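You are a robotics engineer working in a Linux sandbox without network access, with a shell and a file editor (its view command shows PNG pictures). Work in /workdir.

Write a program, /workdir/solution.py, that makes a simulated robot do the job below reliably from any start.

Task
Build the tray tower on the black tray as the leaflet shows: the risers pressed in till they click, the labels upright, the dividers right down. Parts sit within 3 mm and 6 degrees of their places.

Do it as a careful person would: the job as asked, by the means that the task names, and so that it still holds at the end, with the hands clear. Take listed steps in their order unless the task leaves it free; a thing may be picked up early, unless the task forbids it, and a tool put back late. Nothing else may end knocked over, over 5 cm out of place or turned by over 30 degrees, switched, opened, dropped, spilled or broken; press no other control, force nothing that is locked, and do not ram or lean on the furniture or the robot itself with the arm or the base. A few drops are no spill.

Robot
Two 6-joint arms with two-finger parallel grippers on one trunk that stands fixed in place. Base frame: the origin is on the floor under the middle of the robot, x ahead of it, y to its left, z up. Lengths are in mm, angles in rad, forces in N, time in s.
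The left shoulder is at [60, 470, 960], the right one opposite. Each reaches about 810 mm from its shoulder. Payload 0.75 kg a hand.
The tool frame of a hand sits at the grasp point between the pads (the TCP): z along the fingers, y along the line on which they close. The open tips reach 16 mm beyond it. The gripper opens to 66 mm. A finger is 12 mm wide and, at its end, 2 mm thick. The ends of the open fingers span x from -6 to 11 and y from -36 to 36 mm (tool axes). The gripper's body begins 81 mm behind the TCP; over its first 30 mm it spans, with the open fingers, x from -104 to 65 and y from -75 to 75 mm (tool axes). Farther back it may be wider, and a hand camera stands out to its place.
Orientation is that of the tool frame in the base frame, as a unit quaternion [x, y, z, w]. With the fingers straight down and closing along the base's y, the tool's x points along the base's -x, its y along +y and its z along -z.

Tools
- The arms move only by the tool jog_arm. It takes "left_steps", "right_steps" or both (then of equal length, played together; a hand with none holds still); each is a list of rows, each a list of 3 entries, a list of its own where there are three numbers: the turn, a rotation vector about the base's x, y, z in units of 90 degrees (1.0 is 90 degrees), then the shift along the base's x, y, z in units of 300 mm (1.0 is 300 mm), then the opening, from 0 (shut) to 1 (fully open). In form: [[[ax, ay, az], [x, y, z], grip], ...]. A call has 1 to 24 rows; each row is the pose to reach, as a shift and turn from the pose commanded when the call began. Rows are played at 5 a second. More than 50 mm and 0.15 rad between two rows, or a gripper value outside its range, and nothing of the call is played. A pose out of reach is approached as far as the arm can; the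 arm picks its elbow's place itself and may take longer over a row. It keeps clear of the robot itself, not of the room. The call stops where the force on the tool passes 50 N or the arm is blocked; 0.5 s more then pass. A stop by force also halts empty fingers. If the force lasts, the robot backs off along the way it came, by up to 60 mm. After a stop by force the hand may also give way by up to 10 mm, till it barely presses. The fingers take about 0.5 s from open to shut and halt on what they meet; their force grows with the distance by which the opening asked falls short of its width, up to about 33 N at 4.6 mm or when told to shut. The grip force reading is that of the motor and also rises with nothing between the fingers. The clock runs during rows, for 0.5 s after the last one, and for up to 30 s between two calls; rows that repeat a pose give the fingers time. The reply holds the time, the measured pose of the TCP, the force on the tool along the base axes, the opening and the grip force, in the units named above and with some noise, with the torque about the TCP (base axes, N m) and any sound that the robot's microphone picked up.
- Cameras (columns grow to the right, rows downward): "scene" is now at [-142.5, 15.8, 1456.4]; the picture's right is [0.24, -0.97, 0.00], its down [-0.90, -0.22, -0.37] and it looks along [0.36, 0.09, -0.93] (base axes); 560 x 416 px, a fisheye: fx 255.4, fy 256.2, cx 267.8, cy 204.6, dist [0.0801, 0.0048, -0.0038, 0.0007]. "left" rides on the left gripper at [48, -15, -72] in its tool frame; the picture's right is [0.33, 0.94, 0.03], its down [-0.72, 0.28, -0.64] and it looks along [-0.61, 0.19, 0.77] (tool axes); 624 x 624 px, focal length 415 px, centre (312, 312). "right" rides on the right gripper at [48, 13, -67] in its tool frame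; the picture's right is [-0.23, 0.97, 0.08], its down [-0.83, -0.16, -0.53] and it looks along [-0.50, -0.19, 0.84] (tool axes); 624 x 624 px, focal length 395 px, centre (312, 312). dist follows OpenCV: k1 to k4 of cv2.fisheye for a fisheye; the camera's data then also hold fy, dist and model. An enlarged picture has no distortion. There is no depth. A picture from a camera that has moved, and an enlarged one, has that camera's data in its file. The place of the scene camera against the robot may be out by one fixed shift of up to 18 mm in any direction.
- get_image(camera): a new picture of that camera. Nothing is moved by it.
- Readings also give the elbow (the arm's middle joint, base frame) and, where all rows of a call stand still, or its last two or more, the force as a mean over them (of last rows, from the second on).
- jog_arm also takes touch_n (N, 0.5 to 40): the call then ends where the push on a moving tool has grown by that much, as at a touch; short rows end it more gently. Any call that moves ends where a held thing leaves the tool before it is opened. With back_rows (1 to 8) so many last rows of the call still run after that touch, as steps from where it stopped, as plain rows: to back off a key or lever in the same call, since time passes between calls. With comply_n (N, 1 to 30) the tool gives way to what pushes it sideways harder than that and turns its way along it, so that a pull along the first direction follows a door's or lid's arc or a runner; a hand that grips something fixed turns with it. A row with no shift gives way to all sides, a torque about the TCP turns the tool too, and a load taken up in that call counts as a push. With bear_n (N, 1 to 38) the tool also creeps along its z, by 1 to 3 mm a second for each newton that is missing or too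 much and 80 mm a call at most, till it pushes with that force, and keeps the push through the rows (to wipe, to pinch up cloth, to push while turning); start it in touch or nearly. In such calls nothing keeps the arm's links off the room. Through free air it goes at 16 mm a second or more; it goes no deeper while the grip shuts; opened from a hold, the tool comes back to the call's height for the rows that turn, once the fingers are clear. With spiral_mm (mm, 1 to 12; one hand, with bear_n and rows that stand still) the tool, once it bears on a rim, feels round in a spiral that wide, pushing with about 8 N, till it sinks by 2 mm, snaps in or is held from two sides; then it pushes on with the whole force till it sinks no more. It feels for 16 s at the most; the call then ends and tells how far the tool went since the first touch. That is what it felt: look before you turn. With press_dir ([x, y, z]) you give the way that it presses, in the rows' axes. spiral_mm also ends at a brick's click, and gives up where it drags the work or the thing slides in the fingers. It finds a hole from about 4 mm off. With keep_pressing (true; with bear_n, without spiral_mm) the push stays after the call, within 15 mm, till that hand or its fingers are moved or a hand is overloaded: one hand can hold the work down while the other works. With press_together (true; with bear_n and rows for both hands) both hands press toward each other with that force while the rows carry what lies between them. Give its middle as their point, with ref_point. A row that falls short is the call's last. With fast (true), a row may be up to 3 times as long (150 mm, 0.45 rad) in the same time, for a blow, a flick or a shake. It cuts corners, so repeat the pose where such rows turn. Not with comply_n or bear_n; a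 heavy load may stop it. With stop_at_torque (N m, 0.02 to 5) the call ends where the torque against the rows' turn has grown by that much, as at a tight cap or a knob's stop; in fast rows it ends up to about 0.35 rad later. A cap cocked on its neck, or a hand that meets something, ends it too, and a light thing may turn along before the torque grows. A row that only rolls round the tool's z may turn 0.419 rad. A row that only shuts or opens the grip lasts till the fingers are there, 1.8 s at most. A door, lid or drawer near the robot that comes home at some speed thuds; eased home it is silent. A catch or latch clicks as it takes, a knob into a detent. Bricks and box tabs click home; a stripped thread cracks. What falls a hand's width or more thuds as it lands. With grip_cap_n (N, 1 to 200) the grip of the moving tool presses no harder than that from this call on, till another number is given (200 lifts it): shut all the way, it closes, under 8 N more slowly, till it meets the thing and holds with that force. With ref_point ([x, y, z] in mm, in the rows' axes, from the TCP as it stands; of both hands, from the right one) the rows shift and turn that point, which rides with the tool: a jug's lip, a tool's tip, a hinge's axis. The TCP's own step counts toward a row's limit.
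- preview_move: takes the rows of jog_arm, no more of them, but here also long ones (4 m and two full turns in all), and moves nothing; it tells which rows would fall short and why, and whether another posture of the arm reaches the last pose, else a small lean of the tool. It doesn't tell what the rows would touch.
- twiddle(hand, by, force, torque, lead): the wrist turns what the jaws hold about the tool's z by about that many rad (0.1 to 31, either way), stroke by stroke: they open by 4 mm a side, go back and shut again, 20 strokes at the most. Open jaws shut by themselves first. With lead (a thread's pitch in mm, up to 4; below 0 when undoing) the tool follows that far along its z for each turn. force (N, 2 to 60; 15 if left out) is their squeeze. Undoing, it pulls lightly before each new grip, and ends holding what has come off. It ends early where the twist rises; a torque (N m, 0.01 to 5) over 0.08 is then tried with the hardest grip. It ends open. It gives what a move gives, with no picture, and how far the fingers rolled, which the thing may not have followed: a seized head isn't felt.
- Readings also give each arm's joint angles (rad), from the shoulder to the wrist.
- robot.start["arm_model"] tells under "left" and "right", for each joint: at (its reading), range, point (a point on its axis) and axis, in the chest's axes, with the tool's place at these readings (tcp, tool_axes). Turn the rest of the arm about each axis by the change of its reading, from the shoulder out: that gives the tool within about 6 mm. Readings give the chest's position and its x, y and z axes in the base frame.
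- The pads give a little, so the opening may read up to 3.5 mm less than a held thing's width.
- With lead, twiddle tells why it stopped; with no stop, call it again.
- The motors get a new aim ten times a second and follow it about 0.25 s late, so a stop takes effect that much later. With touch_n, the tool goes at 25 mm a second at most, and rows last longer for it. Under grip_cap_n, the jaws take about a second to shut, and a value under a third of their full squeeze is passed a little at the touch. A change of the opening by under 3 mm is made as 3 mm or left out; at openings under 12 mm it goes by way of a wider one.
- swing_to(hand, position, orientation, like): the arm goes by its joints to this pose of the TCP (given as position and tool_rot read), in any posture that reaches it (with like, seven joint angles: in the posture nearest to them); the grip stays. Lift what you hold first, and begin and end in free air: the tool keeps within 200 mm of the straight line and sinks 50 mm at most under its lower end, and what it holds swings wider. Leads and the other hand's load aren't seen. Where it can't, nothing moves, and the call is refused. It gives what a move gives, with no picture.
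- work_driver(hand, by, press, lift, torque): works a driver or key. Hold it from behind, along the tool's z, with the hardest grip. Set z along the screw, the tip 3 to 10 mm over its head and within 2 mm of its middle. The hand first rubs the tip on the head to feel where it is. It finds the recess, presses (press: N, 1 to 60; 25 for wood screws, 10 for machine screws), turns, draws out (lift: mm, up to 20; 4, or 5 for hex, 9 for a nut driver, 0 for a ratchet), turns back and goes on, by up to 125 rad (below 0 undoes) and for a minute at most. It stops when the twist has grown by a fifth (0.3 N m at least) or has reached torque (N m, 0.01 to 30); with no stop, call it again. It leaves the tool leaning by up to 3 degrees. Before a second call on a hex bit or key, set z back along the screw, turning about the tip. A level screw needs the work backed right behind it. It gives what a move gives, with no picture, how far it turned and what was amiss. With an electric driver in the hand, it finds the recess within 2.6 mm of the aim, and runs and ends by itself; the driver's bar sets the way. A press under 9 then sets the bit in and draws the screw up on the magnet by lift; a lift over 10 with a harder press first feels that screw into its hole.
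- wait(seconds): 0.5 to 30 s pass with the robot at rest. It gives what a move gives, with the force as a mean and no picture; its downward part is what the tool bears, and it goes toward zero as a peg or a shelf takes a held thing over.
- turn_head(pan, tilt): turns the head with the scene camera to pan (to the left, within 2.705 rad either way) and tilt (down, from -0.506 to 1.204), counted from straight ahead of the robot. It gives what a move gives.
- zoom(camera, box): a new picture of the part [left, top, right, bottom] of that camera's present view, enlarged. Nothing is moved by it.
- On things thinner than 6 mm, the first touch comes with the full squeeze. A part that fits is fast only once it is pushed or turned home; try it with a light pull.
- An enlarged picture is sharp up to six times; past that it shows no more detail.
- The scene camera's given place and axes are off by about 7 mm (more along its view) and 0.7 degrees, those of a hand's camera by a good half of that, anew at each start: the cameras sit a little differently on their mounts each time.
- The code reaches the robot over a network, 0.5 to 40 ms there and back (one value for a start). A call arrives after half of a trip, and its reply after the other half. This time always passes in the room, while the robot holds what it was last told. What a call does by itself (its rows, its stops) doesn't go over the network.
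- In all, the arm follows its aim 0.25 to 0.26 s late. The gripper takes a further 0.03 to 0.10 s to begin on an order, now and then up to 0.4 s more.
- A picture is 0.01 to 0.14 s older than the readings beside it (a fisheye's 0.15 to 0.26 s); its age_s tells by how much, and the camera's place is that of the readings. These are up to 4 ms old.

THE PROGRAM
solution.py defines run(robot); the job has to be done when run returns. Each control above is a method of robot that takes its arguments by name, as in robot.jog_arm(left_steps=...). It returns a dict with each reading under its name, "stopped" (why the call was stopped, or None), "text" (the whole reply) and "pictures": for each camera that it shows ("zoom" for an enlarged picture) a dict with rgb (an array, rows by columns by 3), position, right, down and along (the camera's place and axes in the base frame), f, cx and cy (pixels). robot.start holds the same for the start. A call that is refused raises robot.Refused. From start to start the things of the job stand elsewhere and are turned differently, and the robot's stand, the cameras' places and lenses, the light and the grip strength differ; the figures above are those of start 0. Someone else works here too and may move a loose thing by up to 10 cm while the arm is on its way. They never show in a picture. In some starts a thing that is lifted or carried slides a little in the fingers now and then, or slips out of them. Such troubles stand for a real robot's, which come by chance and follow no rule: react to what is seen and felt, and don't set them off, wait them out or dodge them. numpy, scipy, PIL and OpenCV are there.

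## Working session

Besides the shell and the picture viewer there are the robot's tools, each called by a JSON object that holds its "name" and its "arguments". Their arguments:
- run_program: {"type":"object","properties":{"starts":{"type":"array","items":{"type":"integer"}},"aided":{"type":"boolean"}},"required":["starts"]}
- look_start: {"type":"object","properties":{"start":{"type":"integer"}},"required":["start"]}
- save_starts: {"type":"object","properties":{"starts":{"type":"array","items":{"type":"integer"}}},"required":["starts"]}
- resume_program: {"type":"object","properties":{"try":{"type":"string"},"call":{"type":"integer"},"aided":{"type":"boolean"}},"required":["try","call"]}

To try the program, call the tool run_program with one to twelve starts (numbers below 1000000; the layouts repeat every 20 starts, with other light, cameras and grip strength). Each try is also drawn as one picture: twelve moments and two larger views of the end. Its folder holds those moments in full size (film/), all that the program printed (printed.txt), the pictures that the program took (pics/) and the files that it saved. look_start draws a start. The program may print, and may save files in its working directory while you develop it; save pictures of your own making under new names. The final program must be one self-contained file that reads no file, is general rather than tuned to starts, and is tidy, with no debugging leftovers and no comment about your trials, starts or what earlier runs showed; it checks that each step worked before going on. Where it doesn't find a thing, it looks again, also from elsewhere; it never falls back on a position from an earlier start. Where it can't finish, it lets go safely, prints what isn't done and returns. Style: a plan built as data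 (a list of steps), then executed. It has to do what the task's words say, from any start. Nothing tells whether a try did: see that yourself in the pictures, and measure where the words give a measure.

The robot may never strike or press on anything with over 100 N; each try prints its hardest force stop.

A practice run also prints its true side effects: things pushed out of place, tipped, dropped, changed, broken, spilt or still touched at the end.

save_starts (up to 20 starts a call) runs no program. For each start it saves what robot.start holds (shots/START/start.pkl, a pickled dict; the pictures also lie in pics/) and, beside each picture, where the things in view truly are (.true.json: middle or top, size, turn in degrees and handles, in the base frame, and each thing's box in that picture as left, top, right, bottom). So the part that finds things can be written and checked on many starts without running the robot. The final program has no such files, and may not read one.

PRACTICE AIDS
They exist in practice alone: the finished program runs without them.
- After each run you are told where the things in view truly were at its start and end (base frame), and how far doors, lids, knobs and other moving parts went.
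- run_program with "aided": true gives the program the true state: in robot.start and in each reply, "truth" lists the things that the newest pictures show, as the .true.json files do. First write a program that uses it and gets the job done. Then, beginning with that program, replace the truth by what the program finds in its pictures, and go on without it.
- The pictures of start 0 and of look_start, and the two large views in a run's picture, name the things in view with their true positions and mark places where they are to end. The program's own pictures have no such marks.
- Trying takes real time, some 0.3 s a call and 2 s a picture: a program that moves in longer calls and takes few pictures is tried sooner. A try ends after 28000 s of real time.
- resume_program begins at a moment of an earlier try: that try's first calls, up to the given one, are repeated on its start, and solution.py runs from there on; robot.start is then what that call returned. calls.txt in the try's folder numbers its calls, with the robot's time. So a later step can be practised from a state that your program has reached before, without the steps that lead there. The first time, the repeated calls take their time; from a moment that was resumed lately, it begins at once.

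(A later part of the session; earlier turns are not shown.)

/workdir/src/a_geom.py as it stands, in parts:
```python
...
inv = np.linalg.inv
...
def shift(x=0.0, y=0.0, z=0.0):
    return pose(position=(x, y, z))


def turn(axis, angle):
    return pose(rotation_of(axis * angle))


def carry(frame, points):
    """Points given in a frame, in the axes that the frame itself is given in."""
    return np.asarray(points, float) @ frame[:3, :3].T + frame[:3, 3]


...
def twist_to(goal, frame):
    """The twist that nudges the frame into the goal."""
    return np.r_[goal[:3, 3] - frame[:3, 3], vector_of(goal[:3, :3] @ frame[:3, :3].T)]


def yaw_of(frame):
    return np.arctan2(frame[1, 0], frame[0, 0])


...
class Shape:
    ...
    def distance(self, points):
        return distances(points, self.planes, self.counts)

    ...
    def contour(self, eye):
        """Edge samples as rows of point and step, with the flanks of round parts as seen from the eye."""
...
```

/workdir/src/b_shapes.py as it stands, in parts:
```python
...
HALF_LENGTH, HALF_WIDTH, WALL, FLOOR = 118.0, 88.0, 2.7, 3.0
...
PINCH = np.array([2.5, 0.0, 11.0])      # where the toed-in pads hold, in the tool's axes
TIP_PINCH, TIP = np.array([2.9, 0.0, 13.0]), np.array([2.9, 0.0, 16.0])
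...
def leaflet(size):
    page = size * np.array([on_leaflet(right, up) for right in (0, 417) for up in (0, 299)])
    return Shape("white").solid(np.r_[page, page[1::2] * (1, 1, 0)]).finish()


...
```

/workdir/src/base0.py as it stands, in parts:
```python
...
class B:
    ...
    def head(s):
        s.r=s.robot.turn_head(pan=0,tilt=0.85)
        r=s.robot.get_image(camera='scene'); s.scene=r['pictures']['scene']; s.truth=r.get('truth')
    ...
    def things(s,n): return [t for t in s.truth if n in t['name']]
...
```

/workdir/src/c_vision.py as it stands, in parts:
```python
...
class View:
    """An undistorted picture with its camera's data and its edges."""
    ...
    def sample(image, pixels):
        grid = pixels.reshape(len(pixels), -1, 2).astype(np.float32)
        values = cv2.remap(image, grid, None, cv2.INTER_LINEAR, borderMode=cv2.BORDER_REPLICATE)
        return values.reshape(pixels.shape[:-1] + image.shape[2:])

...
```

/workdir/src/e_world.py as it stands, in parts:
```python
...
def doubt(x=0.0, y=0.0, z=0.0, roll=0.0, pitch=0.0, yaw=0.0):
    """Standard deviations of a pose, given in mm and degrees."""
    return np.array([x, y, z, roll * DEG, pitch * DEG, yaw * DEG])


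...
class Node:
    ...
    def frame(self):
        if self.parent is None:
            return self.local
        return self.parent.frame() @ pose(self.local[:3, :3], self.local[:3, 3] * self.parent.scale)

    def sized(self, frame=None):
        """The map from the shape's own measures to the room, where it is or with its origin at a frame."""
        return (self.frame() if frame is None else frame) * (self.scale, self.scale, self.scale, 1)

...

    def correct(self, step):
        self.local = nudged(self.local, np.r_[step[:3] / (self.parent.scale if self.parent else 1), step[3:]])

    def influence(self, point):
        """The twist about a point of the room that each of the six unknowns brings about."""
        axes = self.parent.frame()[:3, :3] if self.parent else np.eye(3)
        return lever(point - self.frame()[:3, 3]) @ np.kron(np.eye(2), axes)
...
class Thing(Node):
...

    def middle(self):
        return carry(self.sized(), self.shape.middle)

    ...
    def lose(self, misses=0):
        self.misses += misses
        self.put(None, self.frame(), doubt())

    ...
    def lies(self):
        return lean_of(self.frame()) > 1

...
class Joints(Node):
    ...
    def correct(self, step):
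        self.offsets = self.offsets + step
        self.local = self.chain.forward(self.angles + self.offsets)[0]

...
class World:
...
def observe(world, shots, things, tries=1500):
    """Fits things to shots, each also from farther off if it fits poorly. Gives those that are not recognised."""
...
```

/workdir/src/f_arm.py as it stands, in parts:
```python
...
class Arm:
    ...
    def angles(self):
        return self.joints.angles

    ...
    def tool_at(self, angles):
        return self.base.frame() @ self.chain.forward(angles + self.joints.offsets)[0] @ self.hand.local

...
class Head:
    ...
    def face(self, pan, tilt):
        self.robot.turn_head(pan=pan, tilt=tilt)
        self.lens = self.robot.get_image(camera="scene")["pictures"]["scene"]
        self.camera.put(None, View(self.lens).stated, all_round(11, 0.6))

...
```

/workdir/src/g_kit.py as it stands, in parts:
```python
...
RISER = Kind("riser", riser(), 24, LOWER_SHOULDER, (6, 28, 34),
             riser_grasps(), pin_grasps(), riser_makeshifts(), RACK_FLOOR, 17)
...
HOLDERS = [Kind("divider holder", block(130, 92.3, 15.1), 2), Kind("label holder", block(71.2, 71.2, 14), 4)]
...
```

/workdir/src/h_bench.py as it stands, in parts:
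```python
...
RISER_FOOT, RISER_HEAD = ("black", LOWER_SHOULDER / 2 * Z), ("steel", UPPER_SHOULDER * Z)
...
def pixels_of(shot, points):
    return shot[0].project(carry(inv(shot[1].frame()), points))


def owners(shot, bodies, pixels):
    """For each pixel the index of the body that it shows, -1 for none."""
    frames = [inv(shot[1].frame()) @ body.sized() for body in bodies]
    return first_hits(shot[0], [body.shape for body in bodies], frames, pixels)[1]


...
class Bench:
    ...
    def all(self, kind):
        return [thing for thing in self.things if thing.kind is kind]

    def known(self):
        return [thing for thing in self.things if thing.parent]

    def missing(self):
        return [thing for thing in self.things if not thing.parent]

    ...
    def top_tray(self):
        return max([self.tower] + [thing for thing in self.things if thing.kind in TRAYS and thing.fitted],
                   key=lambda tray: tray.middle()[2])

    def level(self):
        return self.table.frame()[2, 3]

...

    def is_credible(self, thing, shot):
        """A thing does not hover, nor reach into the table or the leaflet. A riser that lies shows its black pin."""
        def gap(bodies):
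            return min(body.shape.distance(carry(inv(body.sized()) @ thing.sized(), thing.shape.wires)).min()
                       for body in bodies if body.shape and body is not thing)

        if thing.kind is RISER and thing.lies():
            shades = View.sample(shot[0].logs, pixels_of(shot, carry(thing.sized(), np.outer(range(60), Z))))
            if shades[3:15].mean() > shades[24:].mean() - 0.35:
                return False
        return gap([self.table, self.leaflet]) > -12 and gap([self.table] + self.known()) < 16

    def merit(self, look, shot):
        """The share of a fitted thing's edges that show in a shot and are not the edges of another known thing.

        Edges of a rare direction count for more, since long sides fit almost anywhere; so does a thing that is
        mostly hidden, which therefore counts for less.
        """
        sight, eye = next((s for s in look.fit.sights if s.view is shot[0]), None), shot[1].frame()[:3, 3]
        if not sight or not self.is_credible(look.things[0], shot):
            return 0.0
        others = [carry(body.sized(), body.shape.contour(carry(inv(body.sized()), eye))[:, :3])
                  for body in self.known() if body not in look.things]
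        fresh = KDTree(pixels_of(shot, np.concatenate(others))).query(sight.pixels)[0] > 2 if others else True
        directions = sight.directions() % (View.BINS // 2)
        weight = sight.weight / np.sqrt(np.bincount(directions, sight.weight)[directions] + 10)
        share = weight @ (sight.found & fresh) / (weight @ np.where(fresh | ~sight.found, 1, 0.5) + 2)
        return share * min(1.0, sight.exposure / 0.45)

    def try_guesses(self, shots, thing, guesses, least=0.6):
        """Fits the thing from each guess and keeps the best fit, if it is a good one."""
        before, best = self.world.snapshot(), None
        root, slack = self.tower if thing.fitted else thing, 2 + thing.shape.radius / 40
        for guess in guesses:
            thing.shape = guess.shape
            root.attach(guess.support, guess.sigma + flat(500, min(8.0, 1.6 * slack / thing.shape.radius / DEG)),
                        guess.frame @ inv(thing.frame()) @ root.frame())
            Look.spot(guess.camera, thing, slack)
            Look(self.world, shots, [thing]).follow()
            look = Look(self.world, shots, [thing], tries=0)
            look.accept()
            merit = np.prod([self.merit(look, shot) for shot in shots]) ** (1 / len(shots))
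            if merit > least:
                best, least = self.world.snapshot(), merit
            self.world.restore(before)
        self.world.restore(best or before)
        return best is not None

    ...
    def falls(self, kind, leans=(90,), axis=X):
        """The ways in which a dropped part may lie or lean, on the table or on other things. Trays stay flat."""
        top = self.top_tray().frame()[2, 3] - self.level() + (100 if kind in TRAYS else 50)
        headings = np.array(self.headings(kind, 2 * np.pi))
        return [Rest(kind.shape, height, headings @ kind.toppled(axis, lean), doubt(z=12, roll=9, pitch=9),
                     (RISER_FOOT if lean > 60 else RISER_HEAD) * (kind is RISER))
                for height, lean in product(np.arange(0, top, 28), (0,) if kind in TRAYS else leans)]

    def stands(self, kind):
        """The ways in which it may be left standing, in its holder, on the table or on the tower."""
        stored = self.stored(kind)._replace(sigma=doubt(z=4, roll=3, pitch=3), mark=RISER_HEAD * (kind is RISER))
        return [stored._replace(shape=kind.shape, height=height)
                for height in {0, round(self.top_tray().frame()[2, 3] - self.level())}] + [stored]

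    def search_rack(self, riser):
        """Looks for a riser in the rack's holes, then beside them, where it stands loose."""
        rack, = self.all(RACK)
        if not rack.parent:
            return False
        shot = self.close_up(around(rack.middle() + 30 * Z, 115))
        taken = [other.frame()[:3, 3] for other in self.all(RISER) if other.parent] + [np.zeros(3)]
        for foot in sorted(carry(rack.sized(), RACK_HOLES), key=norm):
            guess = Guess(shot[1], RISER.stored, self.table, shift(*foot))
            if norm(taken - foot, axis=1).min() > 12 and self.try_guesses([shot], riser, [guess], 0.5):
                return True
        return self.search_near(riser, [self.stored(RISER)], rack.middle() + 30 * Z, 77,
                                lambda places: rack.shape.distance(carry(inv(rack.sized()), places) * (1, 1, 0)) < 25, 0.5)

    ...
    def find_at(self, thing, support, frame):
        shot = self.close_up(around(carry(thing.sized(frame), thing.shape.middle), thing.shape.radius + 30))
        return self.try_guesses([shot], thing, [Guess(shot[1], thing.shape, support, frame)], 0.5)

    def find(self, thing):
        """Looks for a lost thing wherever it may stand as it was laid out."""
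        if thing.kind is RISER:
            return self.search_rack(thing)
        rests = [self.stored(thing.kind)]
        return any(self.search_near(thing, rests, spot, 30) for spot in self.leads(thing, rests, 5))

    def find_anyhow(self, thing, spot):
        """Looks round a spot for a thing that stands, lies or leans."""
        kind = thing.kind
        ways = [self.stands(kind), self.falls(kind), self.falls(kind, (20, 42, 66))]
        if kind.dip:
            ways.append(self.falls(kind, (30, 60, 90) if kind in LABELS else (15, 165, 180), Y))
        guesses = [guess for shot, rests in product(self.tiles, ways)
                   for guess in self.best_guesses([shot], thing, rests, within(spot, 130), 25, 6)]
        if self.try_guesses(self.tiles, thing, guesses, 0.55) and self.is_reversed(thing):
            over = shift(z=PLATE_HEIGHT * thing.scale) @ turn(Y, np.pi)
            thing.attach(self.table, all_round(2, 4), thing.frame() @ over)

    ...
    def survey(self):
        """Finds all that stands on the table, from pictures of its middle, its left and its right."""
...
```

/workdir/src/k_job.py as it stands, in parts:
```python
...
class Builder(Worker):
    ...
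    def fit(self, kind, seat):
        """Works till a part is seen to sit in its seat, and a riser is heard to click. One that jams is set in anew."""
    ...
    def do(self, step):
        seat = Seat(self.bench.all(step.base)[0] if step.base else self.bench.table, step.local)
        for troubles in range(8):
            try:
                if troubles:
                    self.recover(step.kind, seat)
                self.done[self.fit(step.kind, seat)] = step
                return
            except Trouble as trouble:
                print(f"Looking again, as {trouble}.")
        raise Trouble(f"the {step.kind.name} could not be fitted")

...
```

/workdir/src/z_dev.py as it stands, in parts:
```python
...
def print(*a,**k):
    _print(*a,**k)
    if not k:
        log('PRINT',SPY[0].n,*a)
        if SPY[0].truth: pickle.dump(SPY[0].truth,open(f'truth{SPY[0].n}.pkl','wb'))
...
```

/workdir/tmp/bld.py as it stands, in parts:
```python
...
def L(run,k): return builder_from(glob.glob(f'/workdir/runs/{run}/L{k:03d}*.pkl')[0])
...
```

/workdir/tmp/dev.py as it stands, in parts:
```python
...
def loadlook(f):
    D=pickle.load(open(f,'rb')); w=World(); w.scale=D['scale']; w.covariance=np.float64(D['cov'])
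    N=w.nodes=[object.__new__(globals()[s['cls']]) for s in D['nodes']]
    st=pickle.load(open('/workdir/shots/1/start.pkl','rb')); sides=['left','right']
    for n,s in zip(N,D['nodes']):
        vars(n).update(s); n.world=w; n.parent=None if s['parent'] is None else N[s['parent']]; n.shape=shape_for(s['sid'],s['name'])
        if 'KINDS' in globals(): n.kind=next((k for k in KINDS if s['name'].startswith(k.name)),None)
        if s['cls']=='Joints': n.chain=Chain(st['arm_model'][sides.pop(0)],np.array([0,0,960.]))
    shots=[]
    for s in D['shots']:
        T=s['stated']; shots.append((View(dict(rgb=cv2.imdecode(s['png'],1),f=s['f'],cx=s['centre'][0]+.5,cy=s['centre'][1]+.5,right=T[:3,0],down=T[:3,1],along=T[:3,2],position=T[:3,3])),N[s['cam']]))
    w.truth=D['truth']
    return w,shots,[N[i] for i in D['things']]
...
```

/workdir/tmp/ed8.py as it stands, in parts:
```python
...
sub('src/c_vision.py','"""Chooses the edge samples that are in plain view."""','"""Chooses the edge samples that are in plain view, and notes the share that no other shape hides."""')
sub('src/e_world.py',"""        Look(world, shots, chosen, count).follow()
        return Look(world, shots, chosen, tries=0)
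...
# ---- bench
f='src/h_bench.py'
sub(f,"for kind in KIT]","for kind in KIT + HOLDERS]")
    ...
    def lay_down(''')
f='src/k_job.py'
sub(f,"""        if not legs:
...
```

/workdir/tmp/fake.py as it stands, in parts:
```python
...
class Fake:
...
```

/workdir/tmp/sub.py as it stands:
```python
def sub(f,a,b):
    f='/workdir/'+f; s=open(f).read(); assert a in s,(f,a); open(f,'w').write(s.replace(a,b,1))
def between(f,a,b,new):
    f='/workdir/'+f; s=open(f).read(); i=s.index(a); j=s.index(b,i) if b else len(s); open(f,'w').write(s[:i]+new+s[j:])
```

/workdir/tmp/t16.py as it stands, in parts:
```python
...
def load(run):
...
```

View /tmp/v.png

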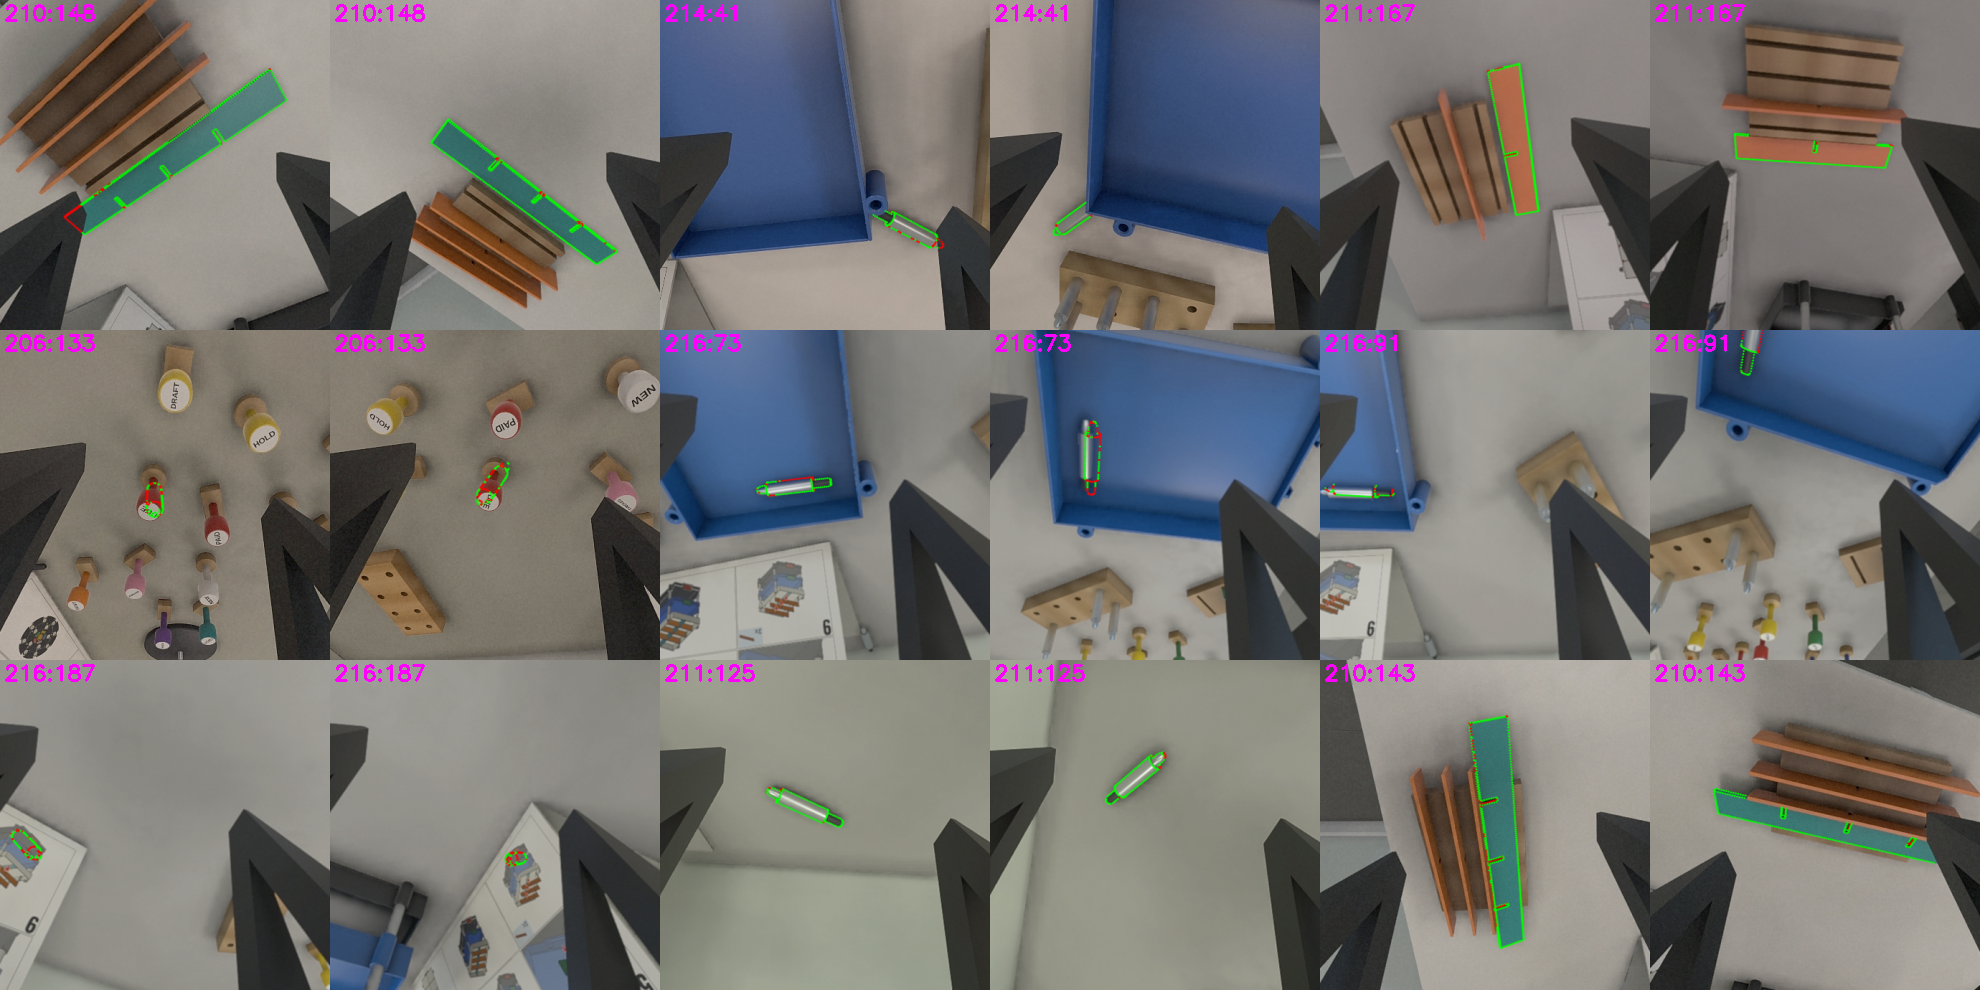

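```bash
cd /workdir/tmp;  export OMP_NUM_THREADS=1 OPENBLAS_NUM_THREADS=1
cat > t45.py <<'E'
from t43 import *
for n in map(int,sys.argv[1:]):
    r=Fake(n); w=World(); A=[Arm(r,w,s) for s in('left','right')]; b=Bench(r,w); b.head.face(0,.85)
    for a in A: a.base.local=shift(z=-3000)
    b.survey(); h,=b.all(HOLDERS[0]); P=[t for t in b.known() if 'divider' in t.name and t is not h]; c=np.mean([p.middle() for p in P],0); was=bool(h.parent)
    h.lose(); C.clear(); b.find(h); C.sort(key=lambda c:-c[0][0]); s=lambda:[(round(x[0][0],2),(x[1]-c)[:2].round().tolist(),round(x[3].fit.sights[0].exposure,2),round(x[3].fit.support,2)) for x in C[:2]]
    a=s(); h.lose(); C.clear(); b.find_at(h,b.table,shift(c[0],c[1],b.level())@turn(Z,yaw_of(P[-1].frame())))
    print(n,was,str((a,s())).replace('np.float64',''),flush=True)
E
(python t45.py 5 9 10 > /tmp/o1.txt 2>&1 & python t45.py 11 16 14 > /tmp/o2.txt 2>&1; wait); cat /tmp/o1.txt /tmp/o2.txt
python - <<'E'
from bld import *
for r,k,lo,hi in (('022_start214',43,282,287),('022_start210',150,1053,1058)):
    B=L(r,k); t=B.seen[0]; print([x.name for x in B.bench.missing()])
    for m in pickle.load(open(f'/workdir/runs/{r}/moves.pkl','rb')):
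        if lo<m['n']<=hi:
            a=B.arms[m['h']=='right']; T=a.tool_at(m['q1']); print(m['n'],carry(inv(t.frame())@T,PINCH).round(1),'tip z',(carry(T,TIP)[2]-B.bench.level()).round(1),T[:3,2].round(2),T[:3,1].round(2),m['F'])
E
```

```text
5 False ([((0.29), [69.0, -22.0], (0.78), (0.3)), ((0.29), [38.0, -29.0], (0.66), (0.32))], [((0.23), [-2.0, 0.0], (0.17), (0.75))])
9 False ([((0.74), [1.0, 3.0], (0.49), (0.82)), ((0.23), [-6.0, -8.0], (0.57), (0.42))], [((0.74), [1.0, 3.0], (0.49), (0.83))])
10 True ([((0.79), [-1.0, -0.0], (0.43), (0.92)), ((0.21), [-5.0, 19.0], (0.54), (0.39))], [((0.79), [-1.0, -1.0], (0.43), (0.92))])
11 False ([((0.34), [2.0, 16.0], (0.49), (0.39)), ((0.25), [5.0, -9.0], (0.45), (0.67))], [((0.19), [4.0, -1.0], (0.17), (0.67))])
16 False ([((0.6), [1.0, 2.0], (0.38), (0.79)), ((0.29), [11.0, -14.0], (0.56), (0.38))], [((0.6), [-0.0, 0.0], (0.38), (0.79))])
14 True ([((0.75), [-1.0, -1.0], (0.45), (0.84)), ((0.74), [1.0, 3.0], (0.46), (0.82))], [((0.75), [-1.0, -1.0], (0.46), (0.83))])
[]
283 [39.5 32.9 15.9] tip z 38.4 [-0.34  0.07 -0.94] [-0.8   0.5   0.33] [ 5.8  0.  -1.3]
284 [39.6 32.6 14.7] tip z 38.1 [-0.34  0.08 -0.94] [-0.8   0.5   0.34] [ 8.4 -1.9 -0.3]
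285 [41.1 30.2 14.1] tip z 35.9 [-0.35  0.07 -0.93] [-0.8   0.5   0.34] [12.1 -2.3 -0.2]
286 [39.7 34.9 15.3] tip z 40.3 [-0.34  0.07 -0.94] [-0.8   0.5   0.34] [-16.9   3.2   1.3]
287 [41.4 23.7 14.2] tip z 29.5 [-0.36  0.08 -0.93] [-0.8   0.5   0.35] [ 2.3 -0.4 -2.8]
[]
1054 [17.9  6.3 20.7] tip z 2.1 [ 0.    0.02 -1.  ] [-0.24  0.97  0.02] [-11.   -2.    7.7]
1055 [16.8  6.3 20.6] tip z 2.1 [ 0.01  0.03 -1.  ] [-0.25  0.97  0.02] [-8.1 -0.5 11.1]
1056 [16.8  6.3 20.5] tip z 2.1 [ 0.01  0.03 -1.  ] [-0.25  0.97  0.02] [ 0.8  5.3 13. ]
1057 [16.9  6.3 20.3] tip z 2.2 [ 0.01  0.03 -1.  ] [-0.25  0.97  0.02] [ 8.1 10.1 16. ]
1058 [16.6  6.   0.4] tip z 1.4 [ 0.    0.02 -1.  ] [-0.22  0.97  0.01] [ 0.1  1.8 17. ]
```

```bash
cd /workdir/tmp;  export OMP_NUM_THREADS=1 OPENBLAS_NUM_THREADS=1
python - <<'E'
from bld import *
r='022_start214'
for k in (42,43):
    B=L(r,k); t=B.seen[0]; a=B.arms[0]; T=a.hand.frame(); f0=t.frame().copy()
    print(k,(carry(T,PINCH)-carry(t.sized(),28*Z)).round(1),T[:3,2].round(2),'x',t.frame()[:3,0].round(2),a.angles.round(2),'sig',np.sqrt(np.diag(B.world.covariance)[t.span]).round(2))
    observe(B.world,B.shots,[t]); print('   twist',twist_to(t.frame(),f0).round(2))
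for m in pickle.load(open(f'/workdir/runs/{r}/moves.pkl','rb')):
    if 277<m['n']<=286: print(m['n'],m['a1'].round(2),m['q1'].round(2))
print(a.limits.round(2).T)
E
```

```text
42 [-3.2  4.2 45.8] [-0.07 -0.12 -0.99] x [-0.85  0.53 -0.01] [-0.12  0.95  0.87 -0.18  1.37 -1.19] sig [5.01 4.05 3.47 0.11 0.15 0.07]
   twist [ 0.66  0.45 -0.95 -0.   -0.06  0.01]
43 [ 0.3 -4.1 14.5] [-0.15 -0.02 -0.99] x [-0.85  0.52  0.12] [-0.16  1.16  0.56 -0.09  1.56 -1.26] sig [4.12 3.11 1.02 0.09 0.15 0.01]
   twist [ 0.17  0.19 -0.06  0.05  0.08 -0.  ]
280 [-0.16  1.16  0.57 -0.08  1.55 -1.26] [-0.16  1.16  0.56 -0.09  1.56 -1.26]
283 [-0.18  1.2   0.45 -0.04  1.85 -1.29] [-0.17  1.19  0.45 -0.04  1.84 -1.28]
284 [-0.18  1.2   0.45 -0.04  1.85 -1.29] [-0.18  1.19  0.45 -0.03  1.84 -1.29]
285 [-0.17  1.2   0.45 -0.04  1.85 -1.29] [-0.18  1.19  0.45 -0.04  1.85 -1.28]
286 [-0.17  1.2   0.45 -0.04  1.84 -1.29] [-0.18  1.19  0.43 -0.04  1.86 -1.29]
[[-3.03 -1.8   0.45 -3.03  0.17 -3.03]
 [ 3.03  1.2   3.09  3.03  2.18  3.03]]
```

```bash
cd /workdir/tmp;  export OMP_NUM_THREADS=1 OPENBLAS_NUM_THREADS=1
cat > ed9.py <<'E'
from sub import *
sub('src/e_world.py',"""    def middle(self):""",'''    def correct(self, step):
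        """A round part is not spun about its axis, since no picture tells of that."""
        axis = self.local[:3, 2] * (len(self.kind.turns) > 4)
        super().correct(np.r_[step[:3], step[3:] - axis * (axis @ step[3:])])

    def middle(self):''')
f='src/h_bench.py'
between(f,'    def is_credible(','    def try_guesses(','''    def is_credible(self, thing, shot):
        """A thing neither hovers nor reaches into the furniture. A riser that lies shows its black pin."""
        def gap(bodies):
            return min(body.shape.distance(carry(inv(body.sized()) @ thing.sized(), thing.shape.wires)).min()
                       for body in bodies if body.shape and body is not thing)

        if thing.kind is RISER and thing.lies():
            shades = View.sample(shot[0].logs, pixels_of(shot, carry(thing.sized(), np.outer(range(60), Z))))
            if shades[3:15].mean() > shades[24:].mean() - 0.35:
                return False
        furniture = [self.table, self.leaflet] + [self.clutter] * (thing.kind is RISER)
        return gap(furniture) > -12 and gap([self.table] + self.known()) < 16

    def merit(self, look, shot):
        """The share of a fitted thing's edges that show in a shot and are not the edges of another known thing.

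        What would fit almost anywhere counts for less: long sides, edges on the leaflet, a thing mostly hidden.
        """
        sight, eye = next((s for s in look.fit.sights if s.view is shot[0]), None), shot[1].frame()[:3, 3]
        if not sight or not self.is_credible(look.things[0], shot):
            return 0.0
        others = [carry(body.sized(), body.shape.contour(carry(inv(body.sized()), eye))[:, :3])
                  for body in self.known() if body not in look.things]
        fresh = KDTree(pixels_of(shot, np.concatenate(others))).query(sight.pixels)[0] > 2 if others else True
        drawn = owners(shot, [self.leaflet], sight.pixels) == 0 if self.leaflet.shape else False
        directions = sight.directions() % (View.BINS // 2)
        weight = sight.weight / np.sqrt(np.bincount(directions, sight.weight)[directions] + 10)
        shown = weight @ ((sight.found & fresh) * (1 - 0.2 * drawn))
        return shown / (weight @ np.where(fresh | ~sight.found, 1, 0.5) + 2) * min(1.0, sight.exposure / 0.45)

''')
between(f,'    def stands(','    def search_rack(','''    def on_floors(self, rest):
        """The same rest right on the table and on the floor of the top tray."""
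        return [rest._replace(height=height + FLOOR / 2, sigma=doubt(z=2.5, roll=2, pitch=2))
                for height in {0, round(self.top_tray().frame()[2, 3] - self.level())}]

    def stands(self, kind):
        """The ways in which a dropped part may be left standing, in its holder or free."""
        stored = self.stored(kind)._replace(sigma=doubt(z=4, roll=3, pitch=3), mark=RISER_HEAD * (kind is RISER))
        return self.on_floors(stored._replace(shape=kind.shape)) + [stored]

''')
sub(f,"ways = [self.stands(kind), self.falls(kind), self.falls(kind, (20, 42, 66))]","lying = self.falls(kind)\n        ways = [self.stands(kind), self.on_floors(lying[0]), lying, self.falls(kind, (20, 42, 66))]")
sub('src/k_job.py',"for troubles in range(8)","for troubles in range(10)")
E
python ed9.py
(python t43.py 022 206:133 216:73 216:91 216:187 216:104 216:229 214:41 > /tmp/o1.txt 2>&1 & python t43.py 021 201:91 201:123 201:130 205:92 213:66 213:95 201:51 > /tmp/o2.txt 2>&1; wait); cat /tmp/o1.txt /tmp/o2.txt | cut -c1-100
```

```text
206:133 riser 7s [0.26 0.35]/90d@[506. 675. 757.] [0.38 0.01]/0d@[621. 583. 790.] [0. 0.]/3d@[472. 4
216:73 riser 6s [0.62 0.48]/87d@[524. 249. 770.] [0.66 0.44]/93d@[524. 249. 771.] [0.64 0.45]/93d@[5
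216:91 riser 6s [0.62 0.57]/92d@[529. 251. 760.] [0.59 0.58]/91d@[529. 251. 762.] [0.48 0.61]/87d@[5
216:187 riser 6s [0.48 0.41]/40d@[626. 226. 785.] [0.42 0.46]/40d@[626. 226. 785.] [0.45 0.4 ]/1d@[6
216:104 riser 7s [0.39 0.54]/20d@[673. -99. 800.] [0.4  0.51]/20d@[673. -98. 798.] [0.41 0.45]/5d@[ 
216:229 riser 6s [0.05 0.13]/2d@[450. 464. 798.] [0.03 0.14]/1d@[548. 550. 795.] [0. 0.]/5d@[496. 62
214:41 riser 6s [0.65 0.81]/91d@[616. 371. 762.] [0.65 0.8 ]/91d@[616. 371. 763.] [0.17 0.59]/19d@[6
201:91 riser 12s [0.47 0.52]/36d@[ 568. -182.  786.] [0.53 0.44]/42d@[ 543. -253.  782.] [0.43 0.52]
201:123 riser 8s [0.46 0.43]/44d@[ 528. -100.  895.] [0.33 0.5 ]/49d@[532. -87. 906.] [0.3 0.4]/42d@
201:130 riser 16s [0.55 0.73]/90d@[352. -65. 855.] [0.55 0.69]/91d@[353. -66. 857.] [0.59 0.58]/90d@
205:92 riser 13s [0.59 0.18]/40d@[601.  19. 853.] [0.24 0.24]/2d@[563. 225. 797.] [0.13 0.26]/1d@[57
213:66 red label 5s [0.87 0.6 ]/91d@[509. 258. 784.] [0.87 0.6 ]/91d@[509. 258. 783.] [0.86 0.6 ]/91
213:95 red label 5s [0.5  0.68]/64d@[ 313. -464.  796.] [0.55 0.55]/64d@[ 341. -463.  796.] [0.52 0.
201:51 riser 6s [0.73 0.42]/1d@[659. 335. 803.] [0.38 0.59]/37d@[681. 321. 793.] [0.21 0.74]/1d@[669
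```

```bash
cd /workdir; cat build.sh; wc -l src/*
```

```text
#!/bin/bash
# usage: build.sh [extra files...]   (no args = final build)
cd /workdir; cat src/[a-y]_*.py "$@" > solution.py; python -m py_compile solution.py && wc -l solution.py
   195 src/a_geom.py
   126 src/b_shapes.py
    78 src/base0.py
   303 src/c_vision.py
    60 src/d_kin.py
   250 src/e_world.py
   244 src/f_arm.py
   145 src/g_kit.py
   340 src/h_bench.py
   269 src/i_plan.py
   251 src/j_work.py
   144 src/k_job.py
   114 src/z_dev.py
  2519 total
```

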